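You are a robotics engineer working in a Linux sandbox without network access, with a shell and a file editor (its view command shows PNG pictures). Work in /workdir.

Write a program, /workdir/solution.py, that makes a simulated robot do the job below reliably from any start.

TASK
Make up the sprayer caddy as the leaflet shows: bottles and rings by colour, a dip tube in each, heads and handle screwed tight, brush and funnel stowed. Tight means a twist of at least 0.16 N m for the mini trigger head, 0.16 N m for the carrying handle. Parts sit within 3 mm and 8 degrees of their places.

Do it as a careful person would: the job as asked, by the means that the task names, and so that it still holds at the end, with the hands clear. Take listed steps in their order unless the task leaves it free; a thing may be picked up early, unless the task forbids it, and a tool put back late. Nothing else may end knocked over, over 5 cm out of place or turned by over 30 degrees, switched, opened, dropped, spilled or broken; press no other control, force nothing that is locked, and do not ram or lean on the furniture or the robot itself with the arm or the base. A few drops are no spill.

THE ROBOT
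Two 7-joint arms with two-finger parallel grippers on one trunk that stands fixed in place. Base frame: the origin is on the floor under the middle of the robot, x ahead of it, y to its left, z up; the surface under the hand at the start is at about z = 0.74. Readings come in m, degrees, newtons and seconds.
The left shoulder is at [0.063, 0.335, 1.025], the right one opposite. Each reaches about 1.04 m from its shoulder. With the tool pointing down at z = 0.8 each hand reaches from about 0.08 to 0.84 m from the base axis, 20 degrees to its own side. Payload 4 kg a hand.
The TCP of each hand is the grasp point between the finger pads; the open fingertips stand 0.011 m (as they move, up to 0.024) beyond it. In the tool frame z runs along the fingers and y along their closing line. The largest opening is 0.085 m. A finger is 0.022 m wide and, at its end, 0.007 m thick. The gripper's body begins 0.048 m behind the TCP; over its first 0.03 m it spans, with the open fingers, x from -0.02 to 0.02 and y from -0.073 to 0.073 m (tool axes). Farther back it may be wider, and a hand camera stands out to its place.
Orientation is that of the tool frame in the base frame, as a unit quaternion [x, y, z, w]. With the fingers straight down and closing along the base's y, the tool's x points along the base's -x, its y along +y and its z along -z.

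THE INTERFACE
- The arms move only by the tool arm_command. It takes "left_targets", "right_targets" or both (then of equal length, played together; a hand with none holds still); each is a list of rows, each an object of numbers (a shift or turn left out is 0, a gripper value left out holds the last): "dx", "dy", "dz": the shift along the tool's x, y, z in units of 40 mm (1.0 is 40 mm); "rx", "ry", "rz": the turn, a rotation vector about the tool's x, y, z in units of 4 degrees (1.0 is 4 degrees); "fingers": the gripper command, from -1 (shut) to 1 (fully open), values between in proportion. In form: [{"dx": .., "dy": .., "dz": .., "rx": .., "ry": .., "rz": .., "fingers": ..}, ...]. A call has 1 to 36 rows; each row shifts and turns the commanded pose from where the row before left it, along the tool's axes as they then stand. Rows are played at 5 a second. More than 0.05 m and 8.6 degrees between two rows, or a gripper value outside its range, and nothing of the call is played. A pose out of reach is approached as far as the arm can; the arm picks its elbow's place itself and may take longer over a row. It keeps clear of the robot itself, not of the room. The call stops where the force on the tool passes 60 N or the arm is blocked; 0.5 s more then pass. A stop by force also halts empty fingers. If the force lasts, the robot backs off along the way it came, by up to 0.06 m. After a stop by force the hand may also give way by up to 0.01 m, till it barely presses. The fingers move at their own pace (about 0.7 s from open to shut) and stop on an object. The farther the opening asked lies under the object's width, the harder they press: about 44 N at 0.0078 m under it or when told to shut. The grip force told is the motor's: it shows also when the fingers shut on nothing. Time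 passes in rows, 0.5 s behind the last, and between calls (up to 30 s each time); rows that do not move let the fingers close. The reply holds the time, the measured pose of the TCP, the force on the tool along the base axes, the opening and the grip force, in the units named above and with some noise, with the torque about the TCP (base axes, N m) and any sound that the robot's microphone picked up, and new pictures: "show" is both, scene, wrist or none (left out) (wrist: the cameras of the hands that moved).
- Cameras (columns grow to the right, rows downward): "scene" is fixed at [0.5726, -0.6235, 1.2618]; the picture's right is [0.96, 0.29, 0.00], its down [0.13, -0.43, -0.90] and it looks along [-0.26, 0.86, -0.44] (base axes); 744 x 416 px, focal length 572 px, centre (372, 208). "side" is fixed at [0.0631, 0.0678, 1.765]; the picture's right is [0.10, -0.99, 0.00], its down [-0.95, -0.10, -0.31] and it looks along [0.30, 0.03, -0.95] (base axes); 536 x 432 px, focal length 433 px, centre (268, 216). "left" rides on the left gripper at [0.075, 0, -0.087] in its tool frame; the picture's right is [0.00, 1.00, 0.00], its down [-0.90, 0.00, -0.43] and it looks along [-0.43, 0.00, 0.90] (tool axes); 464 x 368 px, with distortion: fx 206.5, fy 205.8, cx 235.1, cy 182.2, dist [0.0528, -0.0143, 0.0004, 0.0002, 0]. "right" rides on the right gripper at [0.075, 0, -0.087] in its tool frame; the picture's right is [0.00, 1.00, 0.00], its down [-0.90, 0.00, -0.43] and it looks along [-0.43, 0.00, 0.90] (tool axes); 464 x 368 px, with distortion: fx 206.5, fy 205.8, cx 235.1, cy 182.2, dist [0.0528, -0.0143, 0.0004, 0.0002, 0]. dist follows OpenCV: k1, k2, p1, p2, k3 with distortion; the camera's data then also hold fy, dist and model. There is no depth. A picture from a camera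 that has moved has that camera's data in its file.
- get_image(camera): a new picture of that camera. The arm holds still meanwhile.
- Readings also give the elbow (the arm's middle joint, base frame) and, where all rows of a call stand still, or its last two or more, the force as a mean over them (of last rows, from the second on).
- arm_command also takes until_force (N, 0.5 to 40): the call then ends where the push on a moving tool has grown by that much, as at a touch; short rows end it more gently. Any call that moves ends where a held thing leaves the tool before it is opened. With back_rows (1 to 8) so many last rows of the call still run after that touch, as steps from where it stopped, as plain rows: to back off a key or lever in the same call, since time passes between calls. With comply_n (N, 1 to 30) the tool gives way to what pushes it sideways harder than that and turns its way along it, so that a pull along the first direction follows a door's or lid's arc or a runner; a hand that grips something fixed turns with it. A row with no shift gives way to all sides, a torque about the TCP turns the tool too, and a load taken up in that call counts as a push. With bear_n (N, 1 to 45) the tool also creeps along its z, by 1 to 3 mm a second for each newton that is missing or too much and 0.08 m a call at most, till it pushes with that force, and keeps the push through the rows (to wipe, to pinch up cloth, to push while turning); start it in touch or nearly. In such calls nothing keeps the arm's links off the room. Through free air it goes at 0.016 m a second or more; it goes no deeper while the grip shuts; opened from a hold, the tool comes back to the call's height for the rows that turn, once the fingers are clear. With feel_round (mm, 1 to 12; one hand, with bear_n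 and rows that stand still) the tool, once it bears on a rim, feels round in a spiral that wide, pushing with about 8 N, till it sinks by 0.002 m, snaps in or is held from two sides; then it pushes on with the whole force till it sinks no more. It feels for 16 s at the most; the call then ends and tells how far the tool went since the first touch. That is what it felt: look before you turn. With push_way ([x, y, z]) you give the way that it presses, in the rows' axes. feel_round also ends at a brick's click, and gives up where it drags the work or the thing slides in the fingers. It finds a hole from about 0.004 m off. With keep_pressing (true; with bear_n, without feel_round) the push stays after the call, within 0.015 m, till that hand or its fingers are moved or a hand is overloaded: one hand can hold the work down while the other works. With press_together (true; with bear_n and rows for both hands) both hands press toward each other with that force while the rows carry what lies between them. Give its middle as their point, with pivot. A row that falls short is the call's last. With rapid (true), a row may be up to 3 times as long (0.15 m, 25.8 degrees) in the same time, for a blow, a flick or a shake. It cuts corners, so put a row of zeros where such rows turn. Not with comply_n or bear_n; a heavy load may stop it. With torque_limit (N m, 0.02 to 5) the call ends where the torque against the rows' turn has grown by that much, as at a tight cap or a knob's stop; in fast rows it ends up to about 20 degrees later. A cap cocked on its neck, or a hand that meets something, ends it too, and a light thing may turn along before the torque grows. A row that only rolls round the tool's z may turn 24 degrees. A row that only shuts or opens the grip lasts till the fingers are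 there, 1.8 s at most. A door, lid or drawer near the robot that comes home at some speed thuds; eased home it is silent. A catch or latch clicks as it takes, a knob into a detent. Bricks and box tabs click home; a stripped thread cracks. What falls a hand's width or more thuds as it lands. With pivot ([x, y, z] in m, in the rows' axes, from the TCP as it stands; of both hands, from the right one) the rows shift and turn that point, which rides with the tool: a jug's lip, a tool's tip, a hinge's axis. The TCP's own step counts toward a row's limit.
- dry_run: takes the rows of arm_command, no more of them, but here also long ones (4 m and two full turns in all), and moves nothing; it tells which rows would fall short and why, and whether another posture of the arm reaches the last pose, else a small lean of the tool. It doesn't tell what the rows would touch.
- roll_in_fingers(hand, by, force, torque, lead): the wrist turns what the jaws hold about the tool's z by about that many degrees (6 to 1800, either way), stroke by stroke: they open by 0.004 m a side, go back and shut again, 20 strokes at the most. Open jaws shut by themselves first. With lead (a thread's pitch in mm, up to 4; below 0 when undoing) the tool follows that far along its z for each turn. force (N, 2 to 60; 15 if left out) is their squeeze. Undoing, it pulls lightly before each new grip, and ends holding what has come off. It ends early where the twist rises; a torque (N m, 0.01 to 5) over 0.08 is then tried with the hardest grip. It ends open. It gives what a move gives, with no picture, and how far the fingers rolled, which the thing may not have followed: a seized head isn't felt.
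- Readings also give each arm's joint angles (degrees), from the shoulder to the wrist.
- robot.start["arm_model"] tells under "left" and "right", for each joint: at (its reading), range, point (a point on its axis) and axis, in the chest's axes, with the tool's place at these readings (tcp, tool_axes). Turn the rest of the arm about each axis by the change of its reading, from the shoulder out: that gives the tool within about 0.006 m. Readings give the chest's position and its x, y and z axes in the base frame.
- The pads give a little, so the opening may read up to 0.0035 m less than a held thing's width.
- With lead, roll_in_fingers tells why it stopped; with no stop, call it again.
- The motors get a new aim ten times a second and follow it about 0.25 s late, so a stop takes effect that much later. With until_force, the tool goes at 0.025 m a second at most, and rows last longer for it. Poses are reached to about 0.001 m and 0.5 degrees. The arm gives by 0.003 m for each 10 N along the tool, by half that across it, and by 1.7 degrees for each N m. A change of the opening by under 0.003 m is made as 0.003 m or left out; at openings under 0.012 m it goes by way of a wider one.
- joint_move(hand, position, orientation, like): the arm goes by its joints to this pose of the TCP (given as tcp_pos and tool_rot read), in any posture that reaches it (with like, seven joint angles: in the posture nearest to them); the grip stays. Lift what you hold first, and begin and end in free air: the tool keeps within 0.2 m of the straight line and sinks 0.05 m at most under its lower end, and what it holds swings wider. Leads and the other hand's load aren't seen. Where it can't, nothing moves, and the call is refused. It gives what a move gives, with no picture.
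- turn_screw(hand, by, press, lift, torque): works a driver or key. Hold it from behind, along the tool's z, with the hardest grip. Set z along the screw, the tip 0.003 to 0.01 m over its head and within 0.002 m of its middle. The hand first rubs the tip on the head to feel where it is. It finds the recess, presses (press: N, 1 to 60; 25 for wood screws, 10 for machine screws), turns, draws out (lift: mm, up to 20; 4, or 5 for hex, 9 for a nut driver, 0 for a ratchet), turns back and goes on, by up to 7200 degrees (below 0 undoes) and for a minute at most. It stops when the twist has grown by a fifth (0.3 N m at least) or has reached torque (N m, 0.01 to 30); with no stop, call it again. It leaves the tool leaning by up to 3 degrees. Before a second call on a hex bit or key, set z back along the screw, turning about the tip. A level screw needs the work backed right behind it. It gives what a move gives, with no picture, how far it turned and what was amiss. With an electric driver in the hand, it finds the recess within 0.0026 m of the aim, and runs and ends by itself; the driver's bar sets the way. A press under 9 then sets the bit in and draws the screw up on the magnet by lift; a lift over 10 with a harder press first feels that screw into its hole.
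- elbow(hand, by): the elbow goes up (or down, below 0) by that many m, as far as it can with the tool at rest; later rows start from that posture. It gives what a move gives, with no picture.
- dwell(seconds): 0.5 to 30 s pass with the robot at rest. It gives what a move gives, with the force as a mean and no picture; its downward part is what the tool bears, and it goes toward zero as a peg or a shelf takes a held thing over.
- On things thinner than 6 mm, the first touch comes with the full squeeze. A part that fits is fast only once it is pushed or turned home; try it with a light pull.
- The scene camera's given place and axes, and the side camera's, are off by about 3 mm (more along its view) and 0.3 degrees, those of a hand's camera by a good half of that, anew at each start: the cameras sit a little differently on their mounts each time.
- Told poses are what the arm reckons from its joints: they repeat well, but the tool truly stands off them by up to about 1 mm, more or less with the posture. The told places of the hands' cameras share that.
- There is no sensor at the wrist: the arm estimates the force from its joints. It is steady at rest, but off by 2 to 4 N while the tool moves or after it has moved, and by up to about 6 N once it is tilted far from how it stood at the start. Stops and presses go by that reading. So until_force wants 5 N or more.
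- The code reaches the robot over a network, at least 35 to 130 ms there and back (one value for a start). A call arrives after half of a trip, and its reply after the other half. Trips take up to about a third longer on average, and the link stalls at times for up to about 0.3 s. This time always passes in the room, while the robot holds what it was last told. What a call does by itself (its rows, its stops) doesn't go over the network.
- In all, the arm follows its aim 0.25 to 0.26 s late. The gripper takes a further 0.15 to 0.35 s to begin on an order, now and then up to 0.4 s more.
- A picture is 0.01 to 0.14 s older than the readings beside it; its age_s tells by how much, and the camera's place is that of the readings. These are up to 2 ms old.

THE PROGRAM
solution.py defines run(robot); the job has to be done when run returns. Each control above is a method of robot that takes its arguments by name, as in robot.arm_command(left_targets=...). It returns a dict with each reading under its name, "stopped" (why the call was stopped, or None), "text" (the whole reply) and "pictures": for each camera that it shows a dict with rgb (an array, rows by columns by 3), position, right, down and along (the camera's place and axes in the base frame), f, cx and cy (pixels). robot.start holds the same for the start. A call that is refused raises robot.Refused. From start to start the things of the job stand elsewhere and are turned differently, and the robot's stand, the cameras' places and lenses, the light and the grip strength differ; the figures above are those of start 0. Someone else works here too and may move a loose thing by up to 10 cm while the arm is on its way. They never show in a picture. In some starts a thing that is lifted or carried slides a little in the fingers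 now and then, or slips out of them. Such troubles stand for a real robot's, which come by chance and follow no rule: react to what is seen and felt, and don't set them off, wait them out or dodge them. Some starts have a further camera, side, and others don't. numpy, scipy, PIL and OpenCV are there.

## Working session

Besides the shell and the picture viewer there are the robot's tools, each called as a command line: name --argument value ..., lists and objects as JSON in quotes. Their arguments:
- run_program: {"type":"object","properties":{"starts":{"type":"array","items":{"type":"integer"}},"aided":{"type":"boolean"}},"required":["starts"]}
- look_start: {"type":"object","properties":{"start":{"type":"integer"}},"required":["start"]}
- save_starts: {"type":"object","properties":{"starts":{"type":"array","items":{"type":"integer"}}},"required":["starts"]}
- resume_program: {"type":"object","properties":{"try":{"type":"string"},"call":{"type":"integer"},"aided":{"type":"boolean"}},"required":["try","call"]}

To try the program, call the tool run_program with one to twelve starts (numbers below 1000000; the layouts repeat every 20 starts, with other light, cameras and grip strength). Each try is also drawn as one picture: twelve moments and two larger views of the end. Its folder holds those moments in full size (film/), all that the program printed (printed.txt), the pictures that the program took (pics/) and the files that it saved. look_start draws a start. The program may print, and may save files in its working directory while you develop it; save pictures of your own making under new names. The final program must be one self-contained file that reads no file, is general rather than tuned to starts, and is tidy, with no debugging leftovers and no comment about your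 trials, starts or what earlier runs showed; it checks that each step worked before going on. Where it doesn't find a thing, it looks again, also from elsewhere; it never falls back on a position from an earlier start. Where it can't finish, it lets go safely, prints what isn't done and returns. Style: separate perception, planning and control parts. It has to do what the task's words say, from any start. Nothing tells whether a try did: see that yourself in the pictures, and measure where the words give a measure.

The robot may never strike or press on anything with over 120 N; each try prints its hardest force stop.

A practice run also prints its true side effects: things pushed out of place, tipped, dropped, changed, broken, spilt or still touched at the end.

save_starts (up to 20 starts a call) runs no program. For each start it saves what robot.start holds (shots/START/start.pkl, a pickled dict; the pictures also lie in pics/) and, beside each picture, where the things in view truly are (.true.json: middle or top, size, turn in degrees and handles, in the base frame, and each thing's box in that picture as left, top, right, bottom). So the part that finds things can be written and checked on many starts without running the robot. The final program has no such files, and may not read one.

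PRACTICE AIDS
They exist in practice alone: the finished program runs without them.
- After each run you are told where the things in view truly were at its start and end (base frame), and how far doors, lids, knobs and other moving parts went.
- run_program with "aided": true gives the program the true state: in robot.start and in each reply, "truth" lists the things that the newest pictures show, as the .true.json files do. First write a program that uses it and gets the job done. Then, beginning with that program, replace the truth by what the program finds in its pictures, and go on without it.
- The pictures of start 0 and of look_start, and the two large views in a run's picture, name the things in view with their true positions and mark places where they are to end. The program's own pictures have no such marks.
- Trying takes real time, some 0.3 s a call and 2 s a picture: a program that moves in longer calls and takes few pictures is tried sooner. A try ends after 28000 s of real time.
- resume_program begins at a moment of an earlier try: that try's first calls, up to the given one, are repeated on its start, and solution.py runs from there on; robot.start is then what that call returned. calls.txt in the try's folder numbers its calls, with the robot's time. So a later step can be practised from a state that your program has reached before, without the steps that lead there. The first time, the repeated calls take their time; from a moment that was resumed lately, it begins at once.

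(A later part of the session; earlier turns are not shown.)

```bash
cd /workdir && cat src/b2_parts.py && cat src/e3_plan.py
```

```text
POCKETS = dict(green=(50, -50), yellow=(-50, -50), red=(50, 50), blue=(-50, 50))     # in the caddy, mm
BRUSH_HOLE, FUNNEL_HOLE = (0, 66), (0, -64)
PEGS = (-94.5, -31.5, 31.5, 94.5)                                                     # along the peg board, mm
RACK_PLACES = dict(funnel=[(0, 0, 8)], brush=[(50, 0, 8)], tube=[(x, 0, 10) for x in (90, 126, 162, 198)])


def disc(radius, height, tone=None, at=(0, 0)):
    return Solid(lathe((radius, height - 0.1), (radius, height + 0.1)) + [*at, 0], tone)


def caddy_shape(_):
    top = (34.8, 35.0)
    marks = [disc(6.4, 34.9, "dark", BRUSH_HOLE), disc(5, 34.9, "dark", FUNNEL_HOLE)]
    for colour, (x, y) in POCKETS.items():
        marks += [Solid(box((x - 21.7, x + 21.7), (y - 21.7, y + 21.7), top), "dark"),
                  Solid(box(np.sign(x) * np.array([75, 84.1]), (y - 20, y + 20), top), colour),
                  Solid(box((x - 20, x + 20), np.sign(y) * np.array([75, 84.1]), top), colour)]
    return Shape([Solid(slab(88, 88, 12, 0, 34.9)), Solid(lathe((3.8, 35), (3.8, 53.5), sides=12))], marks, 9)


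def bottle_shape(colour):
    body = np.vstack([slab(19.5, 19.5, 4.5, 0), slab(21, 21, 5, 1.5, 72), lathe((15.3, 77.6))])
    return Shape([Solid(body, "milky"), Solid(lathe((9.7, 77.6), (9.7, 101)), "milky")],
                 [Solid(slab(21.15, 21.15, 5, 35, 66), colour), disc(7.5, 101)], 8)


def ring_shape(colour):
    return Shape([Solid(lathe((16, 0), (16, 9), sides=32), colour)], [disc(10.8, 0), disc(10.8, 9)], 3.5)


def tube_shape(_):
    return Shape([Solid(lathe((6, 86), (5.8, 97), (5, 98)), "white"), Solid(lathe((9.6, 84.9), (9.6, 86.3)), "white"),
                  Solid(lathe((6.1, 72), (6.5, 77), (6.5, 84.9)), "white"),
                  Solid(lathe((2.1, 10), (2.1, 72), sides=12), "white"),
                  Solid(lathe((2.6, 0), (4.1, 3), (4.1, 10), sides=16), "blue")], spacing=3.5)


def brush_shape(_):
    return Shape([Solid(lathe((5.9, 0), (5.9, 64)), "teal"), Solid(lathe((7.5, 64), (7.5, 100)))],
                 [disc(7.3, 100, "white")], 4.5)


def funnel_shape(_):
    return Shape([Solid(lathe((4.2, 0), (4.3, 32.4), sides=16), "orange"),
                  Solid(lathe((4.3, 32.4), (22, 54.7), (22, 64), sides=32), "orange")], [disc(20.6, 64, "orange")])


def head_shape(_):
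    """The collar's opening is at the origin; the nozzle points along x."""
    body = mirrored((-10.4, 6.5, 28.6), (-12.3, 6.5, 36.8), (-5.3, 6.5, 43.1), (24.5, 6.1, 41.5), (24.5, 6.1, 36.4),
                    (11.5, 6.5, 30))
    nozzle = lathe((5.2, 25), (5.2, 33.5), (4.2, 34.5), sides=16)[:, ::-1] + [0, 0, 38.6]
    trigger = mirrored((17.7, 4.6, 28.2), (24.1, 4.6, 31.5), (30, 4.6, 9.3), (26.4, 4.6, 9.3))
    seam = [disc(13, 13), disc(12.15, 14)]      # both sides of the dark gap over the collar
    return Shape([Solid(lathe((13.8, 0), (13.8, 12.5), (13.3, 13)), "white"), Solid(lathe((12.1, 13), (12.1, 25.5)), "white"),
                  Solid(rounded(body, 2.7), "white"), Solid(nozzle, "black"), Solid(trigger, "black")],
                 [disc(10.5, 0), *seam], 4.5)


def handle_shape(_):
    """The foot is at the origin; the bar lies along x."""
    return Shape([Solid(lathe((19, 0), (19, 5), sides=32), "black"), Solid(lathe((9.5, 5), (7, 30)), "black"),
                  Solid(lathe((7, 30), (7, 134)), "black"),
                  Solid(rounded(box((-27.8, 27.8), (-3.9, 3.9), (137, 145.8)), 4.2), "black")], [disc(4.5, 0)], 6)


def rack_shape(_):
    wide = (-25, 25)
    blocks = [box((-26.5, 222), (-35, 35), (0, 8)), box((-26.5, 69.5), wide, (8, 30.5)),
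              box((69.5, 222), wide, (85, 94.6)), box((69.5, 77), wide, (8, 85)), box((214.5, 222), wide, (8, 85))]
    return Shape([Solid(block, "wood") for block in blocks], spacing=14)


def board_shape(_):
    pegs = [Solid(lathe((8.7, 10), (8.7, 20), sides=16) + [x, 0, 0], "wood") for x in PEGS]
    return Shape([Solid(box((-119.5, 119.5), (-25, 25), (0, 10)), "wood")] + pegs, spacing=10)


def leaflet_shape(_):
    """The middle of the lower edge is at the origin; the card leans back along x."""
    def patch(corners, proud, tone):
        flat = np.array([(depth, across, up) for across, up in corners for depth in (-proud, 2)], float)
        return Solid(flat @ turn(Y, 27).T + [0, 0, 2], tone)

    prints = [[(-94, 12), (-163, 12), (-163, 81), (-94, 81)], [(39, 28), (18, 84), (-8, 86), (-33, 50), (-12, 12)],
              [(169, 205), (143, 244), (88, 231), (114, 186)]]
    return Shape([patch(itertools.product((-200, 200), (0, 298)), 0, "pale")],
                 [patch(corners, 0.2, "print") for corners in prints], 20)


def neighbours_shape(_):
    """Room that is left to the next work place, in the rack's frame."""
    return Shape([Solid(box((60, 450), (-300, -70), (0, 125))), Solid(box((330, 600), (-500, -170), (0, 300)))])


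def unseen_shape(_):
    """Room that is kept clear of until the table has been looked at."""
    return Shape([Solid(box((200, 700), (-500, 700), (0, 125))), Solid(box((700, 1000), (-500, 700), (0, 300)))])


@dataclass(frozen=True)
class Kind:
    build: callable
    turns: int          # how many turns about its z axis leave it looking the same; 0 for a round thing
    ups: tuple          # its own directions that point up in the ways it comes to rest
    steady: int = 1     # how many of these, from the first on, are fit for setting it down


KINDS = dict(
    unseen=Kind(unseen_shape, 1, (Z,)),
    neighbours=Kind(neighbours_shape, 1, (Z,)),
    caddy=Kind(caddy_shape, 1, (Z,)),
    rack=Kind(rack_shape, 1, (Z,)),
    board=Kind(board_shape, 2, (Z,)),
    leaflet=Kind(leaflet_shape, 1, (Z,)),
    bottle=Kind(bottle_shape, 4, (Z, X), 2),
    ring=Kind(ring_shape, 0, (Z,)),
    tube=Kind(tube_shape, 0, (unit([1, 0, 0.07]),)),
    brush=Kind(brush_shape, 0, (unit([1, 0, 0.025]), Z, -Z)),
    funnel=Kind(funnel_shape, 0, (unit([1, 0, 0.32]), -Z, Z, unit([1, 0, 0.8]), unit([1, 0, 2])), 2),
    handle=Kind(handle_shape, 2, (Z, unit([0, 1, -0.08])), 2),
    head=Kind(head_shape, 1, (Z, unit([0, 1, -0.1]), unit([0, -1, -0.1]), *spread_directions(28)), 3))


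@lru_cache(maxsize=None)
def shape_of(kind, colour=None):
    return KINDS[kind].build(colour)


def make(kind, place, colour=None):
    return Thing(kind, shape_of(kind, colour), place, colour)


@lru_cache(maxsize=1)
def made_up_shape(parts):
    """The caddy with parts in it, each given by its kind, colour, place and spin. Only the colour codes keep their tones."""
    solids, marks = [], []
    for kind, colour, place, spin in (("caddy", None, (0, 0, 0), 0), *parts):
        shape = shape_of(kind, colour)
        for face in shape.faces:
            corners = carry(pose(place, turn(Z, spin)), face.corners) / MM
            (solids if face in shape.solids else marks).append(Solid(corners, face.tone if colour or kind == "caddy" else None))
    return Shape(solids, marks, 9)


@dataclass(frozen=True)
class Fit:
    """How a kind of part goes into its place."""
    height: float           # of its origin over that of the bottle or caddy, when it has been set in
    depth: float            # how far it goes in from the mouth
    slack: float = 6 * MM   # nothing can hold it up this near to the end of that way
    thread: float = 0.0     # how much farther a thread draws it down
    winding: float = 0.0    # and the angle that this takes
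    slide: float = 0.0      # the last of the way, which it slides by itself where a hand has no room
    taps: int = 7           # how often it may be tried at the mouth before its seat in the fingers is in doubt
    hardly_shows: bool = False      # whether, once it is in, pictures cannot tell it from the empty place


ON_BOTTLE = ("ring", "tube", "head")
FITS = dict(bottle=Fit(6 * MM, 29 * MM),
            ring=Fit(78 * MM, 23 * MM, taps=3),
            tube=Fit(16.6 * MM, 84.5 * MM, taps=5, hardly_shows=True),
            head=Fit(96 * MM, 19 * MM, 4.4 * MM, 6 * MM, 720, taps=13),
            handle=Fit(41.5 * MM, 14 * MM, 7 * MM, 3.75 * MM, 1080),
            funnel=Fit(6 * MM, 29 * MM, slide=10 * MM),
            brush=Fit(6 * MM, 29 * MM, slide=12 * MM))


@dataclass(eq=False)
class Slot:
    """A place in the made-up caddy."""
    kind: str
    pocket: str = None
    part: Thing = None      # what has been put there
    spin: float = 0.0       # the part's turn against the caddy
    wound: float = 0.0      # how far it has been turned along its thread
    tried: bool = False     # whether a part has been held over its mouth, and so may have dropped in
    done: bool = False
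    failures: float = 0.0

    @property
    def fit(self):
        return FITS[self.kind]

    @property
    def colour(self):
        return self.pocket if self.kind in ("bottle", "ring") else None

    @property
    def height(self):
        return self.fit.height + FITS["bottle"].height * (self.kind in ON_BOTTLE)

    @property
    def to_go(self):
        """The turn that is left to the end of the thread."""
        return self.fit.winding - self.wound

    @property
    def sunk(self):
        """How far the thread has drawn the part down."""
        return self.fit.thread and self.fit.thread * min(1.0, round(self.wound / self.fit.winding, 1))

    @property
    def spot(self):
        return np.array(POCKETS.get(self.pocket) or dict(brush=BRUSH_HOLE, funnel=FUNNEL_HOLE).get(self.kind, (0, 0))) * MM

    @property
    def name(self):
        return f"{self.kind} at the {self.pocket} pocket" if self.pocket else self.kind


# The hand, in its tool frame.

WIDEST = 0.085
CAMERA = pose([0.075, 0, -0.0874], turn(Y, -25.45) @ turn(Z, 90))


def fingertip(opening):
    """How far the fingertips stand beyond the TCP; they swing forward as the fingers close."""
    return np.sqrt(0.0575 ** 2 - (opening / 2 - 0.0057) ** 2) - 0.033


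def pinch_point(opening):
    """The point about which a held part turns when it slides in the fingers."""
    return (fingertip(opening) - 5 * MM) * Z


@lru_cache(maxsize=8)
def pads_shape(opening):
    """The finger ends as the hand's own camera sees them."""
    tip, inner = fingertip(opening) / MM, opening / MM / 2 + 0.8
    arc = [(6.2 + 5.2 * np.cos(a), tip - 5.2 + 5.2 * np.sin(a)) for a in np.radians([0, 30, 60, 90])]
    outline = [(side * x, z) for side in (1, -1) for x, z in [(11.4, tip - 37.8)] + arc]
    rubber, plate = (np.array([(x, inner + y, z) for x, z in outline for y in ys]) for ys in ((0, 0.9), (0.9, 6)))
    back = np.array([(x, inner + y, tip - z) for x in (-8.2, 8.2) for y, z in ((6, 7), (12.1, 11), (12.1, 37.8), (6, 37.8))])
    return Shape([Solid(points * [1, side, 1], tone) for side in (1, -1)
                  for points, tone in ((rubber, "dark"), (plate, None), (back, "dark"))])


@lru_cache(maxsize=24)
def hand_shape(opening, whole=True):
    """Fingers, links and palm; the whole hand also has the camera, its fittings, the wrist and a margin round the links."""
    tip, inner = fingertip(opening) / MM, opening / MM / 2
    crank = 0.8 * (1 - opening / WIDEST)
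    knee = (30.6 + 31.5 * np.cos(crank) + 4.1 * np.sin(crank), -83.5 + 31.5 * np.sin(crank) - 4.1 * np.cos(crank))

    def link(start, end, radius, half):
        return np.vstack([lathe((radius, -half), (radius, half), sides=8)[:, [2, 0, 1]] + [0, *joint]
                          for joint in (start, end)])

    knuckle, heel = (inner + 8, tip - 44.5), (inner + 25.5, tip - 51)
    finger = [box((-11, 11), (inner, inner + 7.2), (tip - 37.5, tip)),
              np.vstack([box((-8, 8), [inner + 7.2], (tip - 44, tip - 6.5)), box((-8, 8), [inner + 13], (tip - 44, tip - 11))]),
              link(knuckle, heel, 7, 13.5), link(heel, knee, *((9, 13.5) if whole else (7, 7))),
              link((30.6, -83.5), knee, *((10, 13.5) if whole else (8, 8))),
              link((13.2, -77.5), knuckle, 6, 19.5)]
    blocks = [points * [1, side, 1] for points in finger for side in (1, -1)]
    blocks.append(np.vstack([box((-18, 18), (-20, 20), [-48]), box((-30, 30), (-42, 42), (-75, -100))]))
    if whole:
        blocks += [lathe((41, -100), (47, -160), (47, -290), sides=12), box((-57, -30), (-16, 16), (-83, -127)),
                   mirrored((66, 14, -92), (84, 14, -83), (98, 14, -110), (81, 14, -121), (40, 8, -125)),
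                   box((40, 92), (-46, 46), (-150, -185))]
    return Shape([Solid(points, "black") for points in blocks])


# ======================================================================================
# Planning: bringing a part from where it is to where it belongs
# ======================================================================================

BACK_OFF = 0.045        # how far from a grasp the open hand stands before it goes in
HOVER = 0.006           # how far over its slot's mouth a part is lined up
TIGHTENING = dict(left=1, right=-1)     # the way the last joint goes while it tightens a thread
MEETING_POINTS = np.array([[0.46, 0.03, 1.01], [0.52, 0.0, 1.03], [0.44, -0.04, 1.04]])


@dataclass(eq=False)
class Stop:
    """A hand at a resting part, to take it or to leave it there."""
    hand: str
    grasp: Grasp
    place: np.ndarray           # the part's pose
    cost: float
    opening: float = None       # of the hand while it comes or goes empty
    rise: float = None          # the part moves straight up or down by this much
    way: np.ndarray = None      # and above that, by this vector from or to the open
    in_slot: bool = False

    @property
    def tool(self):
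        return self.place @ self.grasp.tool

    @property
    def backed_off(self):
        return advanced(self.tool, -BACK_OFF)

    @property
    def lifted(self):
        return shifted(self.tool, self.rise * Z)

    @property
    def clear(self):
        return shifted(self.lifted, self.way)


@dataclass(eq=False)
class Meeting:
    """One hand passing a part to the other."""
    taker: str
    grasp: Grasp                # the taker's
    place: np.ndarray           # the part's pose
    cost: float


@dataclass
class Plan:
    """How a whole way to the slot begins: the grip, and where the part goes from there."""
    cost: float = np.inf
    start: Stop = None
    step: object = None         # a Stop or a Meeting


def cheapest(options, default=None):
    return min(options, key=lambda option: option.cost, default=default)


def are_near(tools, T):
    """For each tool pose, whether it is much the same as the given one."""
    alike = np.einsum("nij,ij->n", tools[:, :3, :3], T[:3, :3]) > 1 + 2 * np.cos(np.radians(25))
    return alike & (np.linalg.norm(tools[:, :3, 3] - T[:3, 3], axis=1) < 0.025)


@lru_cache(maxsize=4096)
def side_by_side(kind, held, grasp):
    """The ways in which a second hand can take its grasp while the first has the part, with their costs."""
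    found = []
    giver, taker = (whole_hand(g.width + 0.014) for g in (held, grasp))
    for spin in spins(KINDS[kind].turns, 12):
        tool = spin @ grasp.tool
        room = FAR if angle_between(tool[:3, 2], held.tool[:3, 2]) > 60 else 0
        for giver_back, taker_back in ((0, 0), (0, 0.02), (0.02, 0), (0, BACK_OFF), (BACK_OFF, 0)):
            other = Thing("gripper", giver, advanced(held.tool, -giver_back))
            room = separation(taker, advanced(tool, -taker_back), [other], room)
        if room > 4 * MM:
            found.append((0.5 * ramp(room, 0.012, 0.004), Grasp(tool, grasp.width, grasp.cost, grasp.final)))
    return sorted(found, key=lambda entry: entry[0])


class Planner:
    """Chooses hands and grasps for one part: straight to its slot, by a handover, or by setting it down on the way."""

    HANDOVER_COST, SET_DOWN_COST = 1.2, 1.8

    def __init__(self, arms, things, bench, joints, part, least_room=1.5 * MM, misses=()):
        self.arms, self.bench, self.joints, self.part, self.least_room = arms, bench, joints, part, least_room
        self.misses = misses        # tool poses at which a step has failed; for a handover, the taker's as the giver sees it
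        self.things = [thing for thing in things if thing is not part and not thing.hand]
        self.nodes = list(itertools.product(HANDS, grasps_of(part.kind)))
        self.spaces = {hand: Space(arms[hand], self.things, bench, arms[OTHER[hand]].trunk) for hand in HANDS}
        self.meetings = {}

    def bad_luck(self, tools):
        """For each tool pose, a cost that grows with the failures at poses like it."""
        return 0.3 * sum((are_near(tools, miss) for miss in self.misses), np.zeros(len(tools))) ** 2

    def complete(self, stop, rise, ways):
        """Checks the stop for room and works out how the hand comes and goes; False if there is too little."""
        space, grasp, tool = self.spaces[stop.hand], stop.grasp, stop.tool
        rooms = []
        for play in (0.007, 0.004):
            shape = whole_hand(grasp.width + 2 * play)
            room = space.room(shape, tool)
            if room > self.least_room:
                room = min([room] + [space.room(shape, advanced(tool, -BACK_OFF * k / 3)) for k in (1, 2, 3)])
            rooms.append((min(room, 3 * MM) + play / 4, room, grasp.width + 2 * play))
            if room > 3 * MM:
                break
        _, room, stop.opening = max(rooms)
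        if room < self.least_room:
            return False
        stop.rise = rise
        room = min([room] + [space.room(whole_hand(grasp.width), T) for T in line(tool, stop.lifted, 0.015)])
        load = self.part.at(invert(grasp.tool))
        for stop.way in ways if room > self.least_room else ():
            way_room = min(min(space.room(whole_hand(grasp.width), T), separation(load.shape, T @ load.pose, self.things))
                           for T in line(stop.lifted, stop.clear, 0.01))
            if way_room > self.least_room and space.arm.solve(stop.clear)[1][0] > 1:
                stop.cost += 0.6 * ramp(min(room, way_room), 5 * MM, 0) + 0.15 * (stop.opening < grasp.width + 0.01)
                return True
        return False

    def stops(self, nodes, places, rise, ways=(0.02 * Z,), preference=None):
        """For each (hand, grasp) that can work at one of the places, its best stop."""
        found = {}
        for hand in HANDS:
            arm, space = self.arms[hand], self.spaces[hand]
            options = [Stop(hand, grasp, place, grasp.cost) for owner, grasp in nodes if owner == hand for place in places]
            options = [stop for stop in options if stop.tool[2, 2] < 0.1
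                       and space.bounds(whole_hand(stop.grasp.width + 0.008), stop.tool) > self.least_room]
            if not options:
                continue
            tools = np.array([[stop.tool, stop.backed_off, shifted(stop.tool, (rise + 0.02) * Z)] for stop in options])
            q, margins = arm.solve(tools)
            elbow_room = space.elbow_room(q).reshape(-1, 3).min(axis=1)
            q, margins = q.reshape(-1, 3, 7), margins.reshape(-1, 3).min(axis=1)
            good = (margins > 1) & (elbow_room > 0.012) & (np.ptp(q, axis=1).max(axis=1) < 60)
            costs = 0.4 * ramp(margins, 14, 0) + 0.2 * (1 + tools[:, 0, 2, 2]) + 0.3 * ramp(elbow_room, 0.035, 0.012)
            costs += 0.4 * ramp(np.abs(tools[:, 0, 1, 3] - arm.shoulder[1]), 0.45, 0.7)
            costs += preference(options, q[:, 0]) if preference else np.abs(q[:, 0, 6] - self.joints[hand][6]) / 1200
            costs += self.bad_luck(tools[:, 0])
            for k in np.flatnonzero(good)[np.argsort(costs[good])]:
                stop, node = options[k], (hand, options[k].grasp)
                stop.cost += costs[k]
                rivals = found.get(node, [])
                if len(rivals) < 3 and all(stop.cost < rival.cost - 0.1 for rival in rivals) and self.complete(stop, rise, ways):
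                    found[node] = rivals + [stop]
        return {node: cheapest(stops) for node, stops in found.items()}

    def picks(self, nodes, place):
        """The stops at which the part can be taken from a place and lifted free of what it rests in."""
        heights = np.arange(0.012, 0.13, 0.004)
        free = (h for h in heights if separation(self.part.shape, shifted(place, h * Z), self.things) > 4 * MM)
        return self.stops(nodes, place @ spins(KINDS[self.part.kind].turns), next(free, heights[-1]) + 4 * MM)

    def fittings(self, slot, seat, nodes):
        """The stops at which the part can go into its slot."""
        ways = [0.02 * Z]
        if slot.fit.slide:
            ways = [0.07 * Z, 0.07 * seat[:3, 1] * np.sign(slot.spot[1]) + 0.01 * Z]
        elif slot.kind == "handle":
            sides = sorted((sign * axis for axis in seat[:3, :2].T for sign in (1, -1)), key=lambda side: side @ [1, 0.5, 0])
            ways = [0.1 * Z] + [0.12 * side + 0.01 * Z for side in sides[:2]]

        def room_to_tighten(options, q):
            """The last joint should have far to go, and a nozzle or the handle's bar should end up clear of the holes."""
            costs = np.abs(q[:, 6] + 130 * TIGHTENING[options[0].hand]) / 1000
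            ends = np.array([heading(seat[:3, :2].T @ stop.place[:3, 0]) for stop in options]) - slot.fit.winding
            if slot.kind == "handle":
                return costs + 0.8 * ramp(np.abs(wrap(ends - 5, 180)), 10, 70)
            hole = np.array(BRUSH_HOLE if slot.spot[1] > 0 else FUNNEL_HOLE) * MM
            return costs + 0.4 * ramp(np.abs(wrap(ends - 25 - heading(hole - slot.spot))), 100, 50)

        ends = self.stops([node for node in nodes if node[1].final],
                          shifted(seat, slot.fit.slide * Z) @ spins(4 if slot.kind == "bottle" else 0),
                          slot.fit.depth - slot.fit.slide + HOVER, ways, room_to_tighten if slot.fit.thread else None)
        for stop in ends.values():
            stop.in_slot = True
        return ends

    def meeting(self, giver, held, grasp):
        """Where in the air the other hand can take the part over with the grasp; None if nowhere."""
        taker, best = OTHER[giver], None
        for tightness, turned_grasp in side_by_side(self.part.kind, held, grasp)[:4]:
            grasps = {giver: held, taker: turned_grasp}
            across = unit(grasps["right"].tool[:3, 2] - grasps["left"].tool[:3, 2])
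            middle = (held.tool[:3, 3] + turned_grasp.tool[:3, 3]) / 2
            turns = [turn(Z, yaw) @ turn(X, lean) @ turn(Y, roll) @ swing(across, Y)
                     for yaw in (0, -25, 25) for lean in (0, -20, 20) for roll in range(0, 360, 20)]
            places = np.array([pose(point - R @ middle, R) for R in turns for point in MEETING_POINTS
                               if max(R[2] @ g.tool[:3, 2] for g in grasps.values()) < 0.1]).reshape(-1, 4, 4)
            if not len(places):
                continue
            costs, postures = tightness + self.bad_luck(np.array([invert(held.tool) @ turned_grasp.tool] * len(places))), {}
            for hand, g in grasps.items():
                postures[hand], margins = self.arms[hand].solve(places @ g.tool)
                costs += 0.3 * ramp(margins, 30, 8) + 0.15 * (1 + (places @ g.tool)[:, 2, 2]) + 99 * (margins < 8)
                costs += np.abs(postures[hand][:, 6] - self.joints[hand][6]) / 2000
            for k in np.argsort(costs)[:12]:
                if costs[k] < (best.cost if best else 9) and self.can_meet(places[k], grasps, {h: postures[h][k] for h in HANDS}):
                    best = Meeting(taker, turned_grasp, places[k], costs[k])
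                    break
        return best

    def can_meet(self, place, grasps, postures):
        for hand, other in OTHER.items():
            arm, tool = self.arms[hand], place @ grasps[hand].tool
            space = Space(arm, self.things, self.bench, self.arms[other].balls(postures[other])[0])
            tools = [tool, advanced(tool, -BACK_OFF - 0.02)]
            q, margins = arm.solve(tools)
            if (margins.min() < 4 or space.elbow_room(q).min() < FAR
                    or min(space.room(whole_hand(grasps[hand].width + 0.014), T) for T in tools) < FAR):
                return False
        return separation(self.part.shape, place, self.things) >= FAR

    def connect(self, starts, ends):
        """The cheapest way from a start to an end, both given by (hand, grasp), with one handover at most."""
        best = cheapest((Plan(starts[node].cost + ends[node].cost, starts[node], ends[node])
                         for node in starts if node in ends), Plan())
        pairs = [(start.cost + end.cost + self.HANDOVER_COST, start, end)
                 for start, end in itertools.product(starts.values(), ends.values()) if start.hand != end.hand]
        for cost, start, end in sorted(pairs, key=lambda pair: pair[0])[:80]:
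            if cost < best.cost - 0.3:
                key = start.hand, start.grasp, end.grasp
                if key not in self.meetings:
                    self.meetings[key] = self.meeting(*key)
                if self.meetings[key] and cost + self.meetings[key].cost < best.cost:
                    best = Plan(cost + self.meetings[key].cost, start, self.meetings[key])
        return best

    def from_rest(self, place, ends):
        """The picks at a place, and the best plan that begins with one of them."""
        starts = self.picks(list(ends), place)
        if cheapest((Plan(starts[node].cost + ends[node].cost) for node in starts), Plan()).cost > self.HANDOVER_COST + 0.3:
            starts |= self.picks([node for node in self.nodes if node not in ends], place)
        return starts, self.connect(starts, ends)

    def free_spots(self, count):
        """Points on the table with much room round them, the roomiest first."""
        edge, wall = self.bench.bears_from, self.bench.wall
        spots = box(np.arange(edge + 0.07, 0.66, 0.015), np.arange(-0.1, wall - 0.08, 0.015), [TABLE])
        room = np.minimum(0.1, np.minimum(wall - 0.04 - spots[:, 1], spots[:, 0] - edge - 0.02))
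        for thing, height in itertools.product(self.things, (0.01, 0.1)):
            room = np.minimum(room, thing.shape.distance(carry(invert(thing.pose), spots + height * Z)))
        room -= 0.05 * np.linalg.norm(spots[:, :2] - [0.45, 0.15], axis=1)
        chosen = []
        for spot in spots[np.argsort(-room)]:
            if len(chosen) < count and all(np.linalg.norm(spot - other) > 0.07 for other in chosen):
                chosen.append(spot)
        return chosen

    def set_downs(self, nodes, spots=3, sector=360):
        """Stops at which the part can be left on the table, grouped by spot, way of resting and sector of its heading."""
        kind, shape = KINDS[self.part.kind], self.part.shape
        for spot, up, first in itertools.product(self.free_spots(spots), kind.ups[:kind.steady], range(0, 360, sector)):
            places = []
            for yaw, spin in itertools.product(range(first, first + sector, 30), spins(1 if up[2] > 0.99 else kind.turns, 2)):
                R = turn(Z, yaw) @ swing(up, Z) @ spin[:3, :3]
                places.append(pose(spot - [*(R @ shape.centre)[:2], (shape.corners @ R[2]).min()], R))
            places = [place for place in places if separation(shape, place, self.things) > 0.015
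                      and carry(place, shape.corners)[:, 0].min() > self.bench.bears_from + 0.02]
            yield self.stops(nodes, places, 0.015)

    def detour(self, starts, ends):
        """The cheapest plan that sets the part down and takes it up anew."""
        def by_way_of(stops, rival):
            first = cheapest((Plan(starts[node].cost + stop.cost + self.SET_DOWN_COST, starts[node], stop)
                              for node, stop in stops.items()), Plan())
            if first.cost >= rival.cost - 0.6:
                return rival
            first.cost += self.from_rest(first.step.place, ends)[1].cost
            return cheapest([rival, first])

        best = Plan()
        nodes = sorted(starts, key=lambda node: starts[node].cost)[:12]
        for stops in self.set_downs(nodes):
            best = by_way_of(stops, best)
        for stops in self.set_downs(nodes, 6, 60):
            if best.start:
                break
            best = by_way_of(stops, best)
        return best

    def plan(self, slot, seat, held=None, detours=True):
        """The plan for a resting part, or for one that is held with a grasp."""
        if held:
            node = self.part.hand, held
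            starts = {node: Stop(*node, None, 0.0)}
            best = self.connect(starts, self.fittings(slot, seat, [node]))
            if best.cost < held.cost + self.HANDOVER_COST:
                return best
            ends = self.fittings(slot, seat, self.nodes)
            best = cheapest([best, self.connect(starts, ends)])
        else:
            ends = self.fittings(slot, seat, self.nodes)
            starts, best = self.from_rest(self.part.pose, ends)
        if detours and ends and best.cost > self.HANDOVER_COST + self.SET_DOWN_COST + 0.5:
            best = cheapest([best, self.detour(starts, ends)])
        return best
```

```bash
cd /workdir && cat src/f3_skills.py
```

```text
# ======================================================================================
# Control: taking, passing, fitting and tightening parts
# ======================================================================================

SQUEEZE = 0.008         # how far under a part's width the fingers are told to close
TOUCH = 7.0             # the push, in newtons, that counts as having arrived on something
HOLD_DOWN = 18.0        # the push that keeps the caddy from turning along with a tight thread
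TIGHT = 0.35            # the twist, in N m, to which threads are tightened: what is asked, plus the readings' error
LAST_TURN = 65.0        # the last degrees of a thread, which are taken in small steps


class Moved(Exception):
    """Something is not where it was when the step was planned."""


def aligned(place, seat, turns):
    """The seat, spun about its axis as near to a part's present pose as the part's symmetry allows."""
    R = swing(place[:3, 2], seat[:3, 2]) @ place[:3, :3]
    if turns:
        R = turn(Z, wrap(heading(seat[:3, 0]) - heading(R[:, 0]), 360 / turns)) @ R
    return pose(seat[:3, 3], R)


def tap_offsets(first_way, done, count):
    """Sideways shifts at which to try for a mouth: the aim itself, then on outward from where the last tries ended."""
    circles = ((0.8 * MM, 6), (1.55 * MM, 12), (2.3 * MM, 12))
    offsets = [radius * turn(Z, 360 * (k // 2) / n + 180 * (k % 2)) @ first_way for radius, n in circles for k in range(n)]
    first = done - done // count
    return [np.zeros(3)] + [offsets[(first + k) % len(offsets)] for k in range(count - 1)]


def is_tight(twists):
    """Whether the last twists, counted from that of free turning, show a tight thread in spite of their noise."""
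    return sum(twists[-3:]) > 3 * TIGHT or sum(twists[-1:]) > TIGHT + 0.4


class Hands:
    """The skills. Each one checks its result and raises Trouble or Moved where it falls short."""

    def __init__(self, body, scene, pilot):
        self.body, self.scene, self.pilot = body, scene, pilot
        self.grasp = None       # with which the part is held
        self.hold = None
        self.doubts = 0         # how often that hold has given reason to take the part anew
        self.target = None      # the stop that a hand is working at
        self.misses = []        # the tool poses at which it has failed, for the planner to avoid

    def planner(self, part, least_room=1.5 * MM):
        return Planner(self.body.arms, self.scene.things, self.scene.bench,
                       {hand: self.body.joints(hand) for hand in HANDS}, part, least_room, self.misses)

    def held(self, part):
        """The grasp as it is now, after what the pictures showed."""
        return Grasp(invert(part.pose), self.grasp.width, self.grasp.cost, self.grasp.final)

    def review(self, views, focus, reach=0.05):
        gone = self.scene.review(views, focus, reach) if views else []
        if gone:
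            raise Moved(", ".join(thing.name for thing in gone))

    def close_on(self, hand, grasp):
        self.body.grip(hand, grasp.width - SQUEEZE)
        return self.body.holds(hand) and -5 * MM < self.body.opening(hand) - grasp.width < 3 * MM

    def measure(self, part, view, across=None):
        if self.scene.measure_load(part, view, self.hold).support <= Hold.LEAST_SUPPORT:
            self.doubts += 1
            raise Trouble(f"the {part.name} is not in the hand as it should be")
        if across and self.scene.register(across):
            self.scene.cross_check(part, view, across, self.hold)
        if part.kind in ("ring", "handle") and self.grasp.final and self.tipped(part):
            self.doubts += 2
            raise Trouble(f"the {part.name} has tipped in the fingers")

    def tipped(self, part):
        return angle_between(self.grasp.tool[2, :3], part.pose[:3, 2]) > 8

    def grip_resting(self, part, stop, least_room):
        """Closes a hand on a resting part, and looks at it on the way; False if the fingers do not find it."""
        hand, spin, self.target = stop.hand, invert(part.pose) @ stop.place, stop

        def follow_part():
            planned, stop.place = stop.place, part.pose @ spin
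            if (difference(part, planned, stop.place) > 0.02
                    or not self.planner(part, least_room - 1.2 * MM).complete(stop, stop.rise, [stop.way])):
                raise Moved(part.name)

        self.pilot.park(OTHER[hand])
        self.body.grip(hand, stop.opening)
        views = self.pilot.overlook(hand, stop.backed_off, stop.tool[:3, 3])
        self.review(views, part.centre)
        for _ in range(3):
            follow_part()
            self.pilot.travel(hand, stop.backed_off)
            views = views[:1] + [self.pilot.look(hand)]
            self.review(views, part.centre)
            if difference(part, stop.place, part.pose) < 4 * MM:
                break
        follow_part()
        if abs(self.body.opening(hand) - stop.opening) > 2 * MM:
            self.body.grip(hand, stop.opening)
        self.pilot.creep(hand, stop.backed_off)
        self.body.move(hand, stop.tool, step=0.005, until_force=TOUCH)
        if gap(self.body.tool(hand), stop.tool) > 2.5 * MM or not self.close_on(hand, stop.grasp):
            self.let_go(hand, stop.opening)
            return False
        self.grasp = stop.grasp
        return True

    def take(self, part, stop, least_room):
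        hand = stop.hand
        if not self.grip_resting(part, stop, least_room):
            raise Trouble(f"the {hand} hand did not get hold of the {part.name}")
        part.pose, part.hand = invert(self.body.tool(hand)) @ stop.place, hand
        part.pose[1, 3] = invert(stop.grasp.tool)[1, 3]
        self.hold, self.doubts = Hold(part.pose, SURE if stop.place[2, 2] > 0.9999 else UNSURE), 0
        self.pilot.creep(hand, stop.lifted, stop.clear)
        self.measure(part, self.pilot.look(hand))

    def let_go(self, hand, opening, distance=BACK_OFF):
        self.body.grip(hand, opening)
        self.pilot.creep(hand, advanced(self.body.tool(hand), -distance))

    def hand_over(self, part, meeting):
        giver, taker, grasp = part.hand, meeting.taker, meeting.grasp
        self.doubts += 1
        self.misses.append(invert(self.grasp.tool) @ grasp.tool)        # until it has worked
        self.pilot.park(taker)
        self.pilot.travel(giver, meeting.place @ invert(part.pose))
        own = self.pilot.look(giver)
        self.scene.measure_load(part, own, self.hold)
        self.body.grip(taker, grasp.width + 0.014)
        tool = meeting.place @ grasp.tool
        afar = self.pilot.look_from(taker, [tool @ pose([-aside, 0, -back]) for aside in (0.06, 0.03, 0) for back in (0.07, 0.09)])
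        views = [afar] if afar else []
        self.pilot.travel(taker, advanced(tool, -BACK_OFF))
        sighting = self.scene.measure_offered(part, views + [self.pilot.look(taker)], own)
        self.pilot.check_load(giver)
        if not sighting.credible:
            raise Trouble(f"the {taker} hand does not see the {part.name} where it is held out")
        place = self.body.tool(giver) @ sighting.thing.pose
        tool = place @ grasp.tool
        self.pilot.creep(taker, advanced(tool, -BACK_OFF))
        self.pilot.creep(taker, tool)
        if not self.close_on(taker, grasp):
            self.let_go(taker, grasp.width + 0.014)
            raise Trouble(f"the {taker} hand did not get hold of the {part.name}")
        self.misses.pop()
        part.pose, part.hand = invert(grasp.tool), taker
        opening, self.grasp, self.hold, self.doubts = self.grasp.width + 0.014, grasp, Hold(part.pose, UNSURE), 0
        self.let_go(giver, opening, BACK_OFF + 0.02)
        self.pilot.park(giver)
        self.measure(part, self.pilot.look(taker))

    def set_down(self, part, stop):
        hand, self.target = stop.hand, stop
        self.pilot.park(OTHER[hand])
        self.review(self.pilot.overlook(hand, stop.clear, stop.place[:3, 3]), stop.place[:3, 3])
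        self.pilot.travel(hand, stop.clear)
        self.scene.measure_load(part, self.pilot.look(hand), self.hold)
        tool = stop.place @ invert(part.pose)
        self.pilot.creep(hand, shifted(tool, 8 * MM * Z))
        self.body.move(hand, shifted(tool, -5 * MM * Z), step=1.2 * MM, until_force=TOUCH)
        self.pilot.check_load(hand)
        part.pose, part.hand = stop.place, None
        self.let_go(hand, stop.opening)

    def put_away(self, part):
        """Leaves a held part on the table in a steady pose; failing that as it hangs, and failing that on what is under it."""
        self.doubts += 1
        hand, planner = part.hand, self.planner(part, 0.0)
        if self.doubts < 6:
            stop = cheapest(stop for stops in planner.set_downs([(hand, self.held(part))]) for stop in stops.values())
            if stop:
                return self.set_down(part, stop)
        tool = self.body.tool(hand)
        tool = shifted(tool, (TABLE - self.pilot.posture(hand).lowest(tool)) * Z)
        if self.doubts < 8:
            self.pilot.park(OTHER[hand])
            tools = [shifted(tool, (spot - carry(tool, part.centre)) * [1, 1, 0] + 0.03 * Z) for spot in planner.free_spots(10)]
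            if not self.pilot.reach_any(hand, tools):
                self.pilot.rise(hand)
                raise Trouble(f"no place to leave the {part.name}")
        drop = self.body.tool(hand)[2, 3] - tool[2, 3] + 0.01
        self.body.move(hand, shifted(self.body.tool(hand), -drop * Z), step=3 * MM, until_force=TOUCH)
        self.release(part)
        return self.let_go(hand, min(WIDEST, self.body.opening(hand) + 0.02))

    def release(self, part):
        """Notes that a part has left the hand for a place that is still to be found."""
        part.pose, part.hand = self.body.tool(part.hand) @ part.pose, None
        self.scene.lose(part)

    def line_up(self, part, slot, stop):
        """Brings the part to just over its slot's mouth; returns the tool pose at which it will be in."""
        hand, mouth = stop.hand, self.scene.seat(slot)[:3, 3] + slot.fit.depth * Z
        self.pilot.park(OTHER[hand])
        views = self.pilot.overlook(hand, stop.clear, mouth)
        self.review(views, self.scene.one("caddy").centre, 0)

        def aim():
            seat = shifted(self.scene.aim(slot, views), slot.fit.slide * Z)
            stop.place = aligned(stop.place, seat, 4 * (slot.kind == "bottle"))
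            stop.grasp = self.held(part)

        aim()
        self.pilot.travel(hand, stop.clear)
        self.pilot.creep(hand, shifted(stop.lifted, 2 * MM * Z))
        for _ in range(3):
            views.append(self.pilot.look(hand))
            before = stop.tool
            self.review(views, self.scene.one("caddy").centre, 0)
            showing = [view for view in views if self.scene.shows_end(part, view)]
            self.measure(part, (showing or views)[-1], self.body.look("scene"))
            aim()
            if gap(before, stop.tool) < 2.5 * MM and turn_between(before, stop.tool) < 2:
                break
            self.pilot.creep(hand, stop.lifted)

    def press_in(self, part, slot, stop):
        """Lowers the part into its slot, tapping round the mouth where it does not go in at once; False if it never does."""
        hand, fit = stop.hand, slot.fit
        height = fit.depth - fit.slide + 3 * MM
        beyond = 0 if fit.slide else -8 * MM if fit.thread else -3 * MM
        for offset in tap_offsets(unit(stop.tool[:3, 0] * [1, 1, 0]), self.hold.taps, fit.taps):
            levels = [height]
            while levels[-1] > beyond:
                slow = levels[-1] > height - 8 * MM or levels[-1] < 9 * MM
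                levels.append(max(beyond, levels[-1] - (1.3 * MM if slow else 4 * MM)))
            poses = [shifted(stop.tool, offset + level * Z) for level in levels]
            self.body.move(hand, poses[0], until_force=GUARD)
            if gap(self.body.tool(hand), poses[0]) > 5 * MM or turn_between(self.body.tool(hand), poses[0]) > 3:
                return False
            self.body.play(hand, poses, until_force=TOUCH)
            self.pilot.check_load(hand)
            height = self.body.tool(hand)[2, 3] - stop.tool[2, 3]
            if height < fit.slack:
                return height > -6 * MM
            self.hold.taps += 1
            height += 2 * MM
            self.body.move(hand, shifted(self.body.tool(hand), 2 * MM * Z))
        return slot.kind == "head" and self.has_caught(slot, hand)

    def has_caught(self, slot, hand):
        """Tries a head that may only stand on the rim with a short pull. If the bottle comes along, both are set back."""
        low = self.body.tool(hand)
        self.pilot.creep(hand, shifted(low, 0.02 * Z))
        caught = self.scene.has_risen(slot, self.pilot.look(hand), 0.02)
        if caught:
            self.body.move(hand, shifted(low, -5 * MM * Z), step=1.3 * MM, until_force=TOUCH)
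        return caught

    def start_thread(self, slot, hand, axis_point):
        """Gives a head its first turn. It is safe to let go of if that draws it down, or if it stands a pull."""
        height = self.body.tool(hand)[2, 3]
        self.wind(slot, hand, axis_point, self.free_turn(hand, axis_point, -1, 250), 7.5, bear_n=12, torque_limit=0.35)
        sunk = height - self.body.tool(hand)[2, 3]
        self.body.relax(hand)
        return sunk > 1.3 * MM or self.has_caught(slot, hand)

    def sits_square(self, part, stop):
        """Whether a part that has met its slot's rim has kept its pose in the fingers."""
        self.scene.measure_load(part, self.pilot.look(stop.hand), self.hold)
        self.doubts += self.tipped(part)
        return not self.tipped(part)

    def fit(self, part, slot, stop):
        hand, taps, self.target = stop.hand, self.hold.taps, stop
        slot.wound, slot.tried = 0.0, True
        self.line_up(part, slot, stop)
        is_in = self.press_in(part, slot, stop)
        axis_point = carry(self.body.tool(hand), part.pose[:3, 3])
        if is_in and slot.kind == "head":
            is_in = self.start_thread(slot, hand, axis_point)
        elif is_in and slot.kind == "ring" and self.hold.taps > taps:
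            is_in = self.sits_square(part, stop)
        if not is_in:
            self.doubts += 1
            lifted = pose(stop.lifted[:3, 3], self.body.aims[hand][:3, :3])
            self.pilot.creep(hand, lifted, shifted(lifted, stop.way))
            raise Trouble(f"the {slot.name} does not go in")
        self.scene.put_in(slot, part, self.body.tool(hand) @ part.pose)
        self.finish(slot, stop, axis_point)

    def finish(self, slot, stop, axis_point):
        """Tightens the part if it has a thread, lets go of it and finds out whether it sits as it should."""
        hand = stop.hand
        try:
            if slot.fit.thread:
                self.tighten(slot, hand, axis_point)
            elif slot.fit.hardly_shows:
                self.feel_for(slot, stop)
            slot.done = True
        finally:
            self.body.relax(hand)
            self.let_go(hand, stop.opening)
        views = [self.pilot.look(hand)]
        if slot.fit.thread:
            self.scene.follow_caddy(slot, views, axis_point)
        self.review(views, self.scene.one("caddy").centre, 0)
        if not slot.fit.hardly_shows and not self.scene.inspect(slot, views):
            self.make_sure_of(slot)

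    def feel_for(self, slot, stop):
        """Opens the fingers and closes them again: a part that is in its slot is still between them."""
        self.body.relax(stop.hand)
        self.body.grip(stop.hand, stop.opening)
        if not self.close_on(stop.hand, stop.grasp):
            self.scene.vacate(slot, for_sure=True)
            raise Trouble(f"the {slot.name} is not in its place")

    def make_sure_of(self, slot):
        """Looks at the slot's part from several sides, and gives it up for lost if it is not where it belongs.

        A part that has run down the whole of its thread and has got tight there is sure to be in its place.
        """
        views = self.pilot.scan_round(slot.part.centre, max(0.95, slot.part.centre[2] + 0.12))
        self.review(views, self.scene.one("caddy").centre, 0)
        is_home = slot.done and slot.fit.thread and slot.to_go < LAST_TURN
        if not self.scene.inspect(slot, views) and not is_home:
            self.scene.vacate(slot)
            raise Trouble(f"the {slot.name} does not sit as it should")

    def go_on(self, slot):
        """Sees to a part that is in its slot unfinished: one that has dropped in, or has been left loose on its thread."""
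        if not slot.fit.hardly_shows:
            self.make_sure_of(slot)
        if slot.fit.thread or slot.fit.hardly_shows:
            self.take_up_again(slot)
        slot.done = True

    def take_up_again(self, slot):
        part = slot.part
        planner = self.planner(part)
        nodes, rise = [node for node in planner.nodes if node[1].final], slot.fit.depth + slot.fit.thread + HOVER
        stop = cheapest(planner.stops(nodes, [part.pose], rise).values())
        if not stop:
            raise Trouble(f"no way to get hold of the {slot.name}")
        if not self.grip_resting(part, stop, 1.5 * MM):
            if slot.fit.hardly_shows:
                self.scene.vacate(slot, for_sure=True)
            raise Trouble(f"the {stop.hand} hand did not get hold of the {slot.name}")
        self.finish(slot, stop, stop.place[:3, 3])

    def free_turn(self, hand, axis_point, way, most):
        """How far the hand can turn about an upright axis: anticlockwise from above (way 1) or clockwise (way -1)."""
        arm, space, tool = self.body.arms[hand], self.pilot.space(hand), self.body.tool(hand)
        q, free = self.body.joints(hand), 0
        while free < most:
            postures = arm.follow(q, [turned(tool, Z, way * (free + more), axis_point) for more in (5, 10)])
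            if (postures is None or arm.margin(postures[-1]) < min(0, arm.margin(q))
                    or space.elbow_room(postures[-1:])[0] < min(0.012, space.elbow_room(q[None])[0])):
                break
            q, free = postures[-1], free + 10
        return min(free, most)

    def wind(self, slot, hand, axis_point, degrees, step, **options):
        """Turns the hand clockwise along the slot's thread."""
        aim, before = self.body.aims[hand], heading(self.body.tool(hand)[:3, 0])
        angles = np.linspace(0, degrees, 1 + int(np.ceil(degrees / step)))[1:]
        poses = [shifted(turned(aim, Z, -angle, axis_point), -slot.fit.thread * angle / slot.fit.winding * Z) for angle in angles]
        self.body.play(hand, poses, still=2, **options)
        angle = (before - heading(self.body.tool(hand)[:3, 0]) + 10) % 360 - 10
        slot.wound += angle
        slot.spin -= angle

    def regrip(self, hand, axis_point):
        """Opens wide, stands upright, goes back by half a turn if there is room for that, and grips again."""
        tool = self.body.tool(hand)
        tool = pose([*axis_point[:2], tool[2, 3]], swing(tool[:3, 2], -Z) @ tool[:3, :3])
        self.body.relax(hand)
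        self.body.grip(hand, WIDEST)
        self.body.move(hand, tool)
        if self.free_turn(hand, axis_point, 1, 180) == 180:
            if not self.body.play(hand, [turned(tool, Z, angle, axis_point) for angle in np.linspace(0, 180, 25)[1:]]):
                raise Trouble(f"the {hand} hand met something while it turned back")
        elif self.free_turn(hand, axis_point, -1, 40) < 40:
            raise Trouble(f"the {hand} hand has no room to turn")
        if not self.close_on(hand, self.grasp):
            raise Trouble(f"the {hand} hand lost its grip")

    def tighten(self, slot, hand, axis_point):
        """Screws the slot's part down until the twist stays well over that of its free turning.

        It runs down in long strokes. The last of the way goes in small steps, while the hand holds the caddy down.
        A twist that comes before the thread's end counts only if it also pries the fingers open.
        """
        self.body.rest(hand)
        idle, twists, width, wary_until = [0.0, self.body.twist(hand)], [], self.body.opening(hand), 0.0
        pried_open = False
        while not (is_tight(twists) and (pried_open or slot.to_go < LAST_TURN)):
            free = self.free_turn(hand, axis_point, -1, 250)
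            if slot.to_go < -800:
                raise Trouble(f"the {slot.name} does not get tight")
            if free < 20:
                self.regrip(hand, axis_point)
                twists, width = [], self.body.opening(hand)
            elif slot.to_go > LAST_TURN and slot.wound >= wary_until:
                stroke = min(free, slot.to_go - LAST_TURN + 5, 250 if slot.wound else 40)
                self.wind(slot, hand, axis_point, stroke, 7.5, bear_n=12, torque_limit=0.35)
                if self.body.readings["stopped"]:
                    wary_until = slot.wound + 60
                else:
                    idle, twists, width = idle + [self.body.twist(hand)], [], self.body.opening(hand)
            else:
                if self.body.push(hand) < HOLD_DOWN - 7:
                    self.body.play(hand, [], still=4, bear_n=HOLD_DOWN)
                near = sum(twists[-1:]) > TIGHT / 2 or -50 < wrap(slot.to_go) < 15
                self.wind(slot, hand, axis_point, 4 if near else 10, 4, bear_n=HOLD_DOWN)
                pried_open = self.body.opening(hand) > width + 0.15 * MM
                twists.append(self.body.twist(hand) - np.median(idle[-5:]) + 0.1 * pried_open)
```

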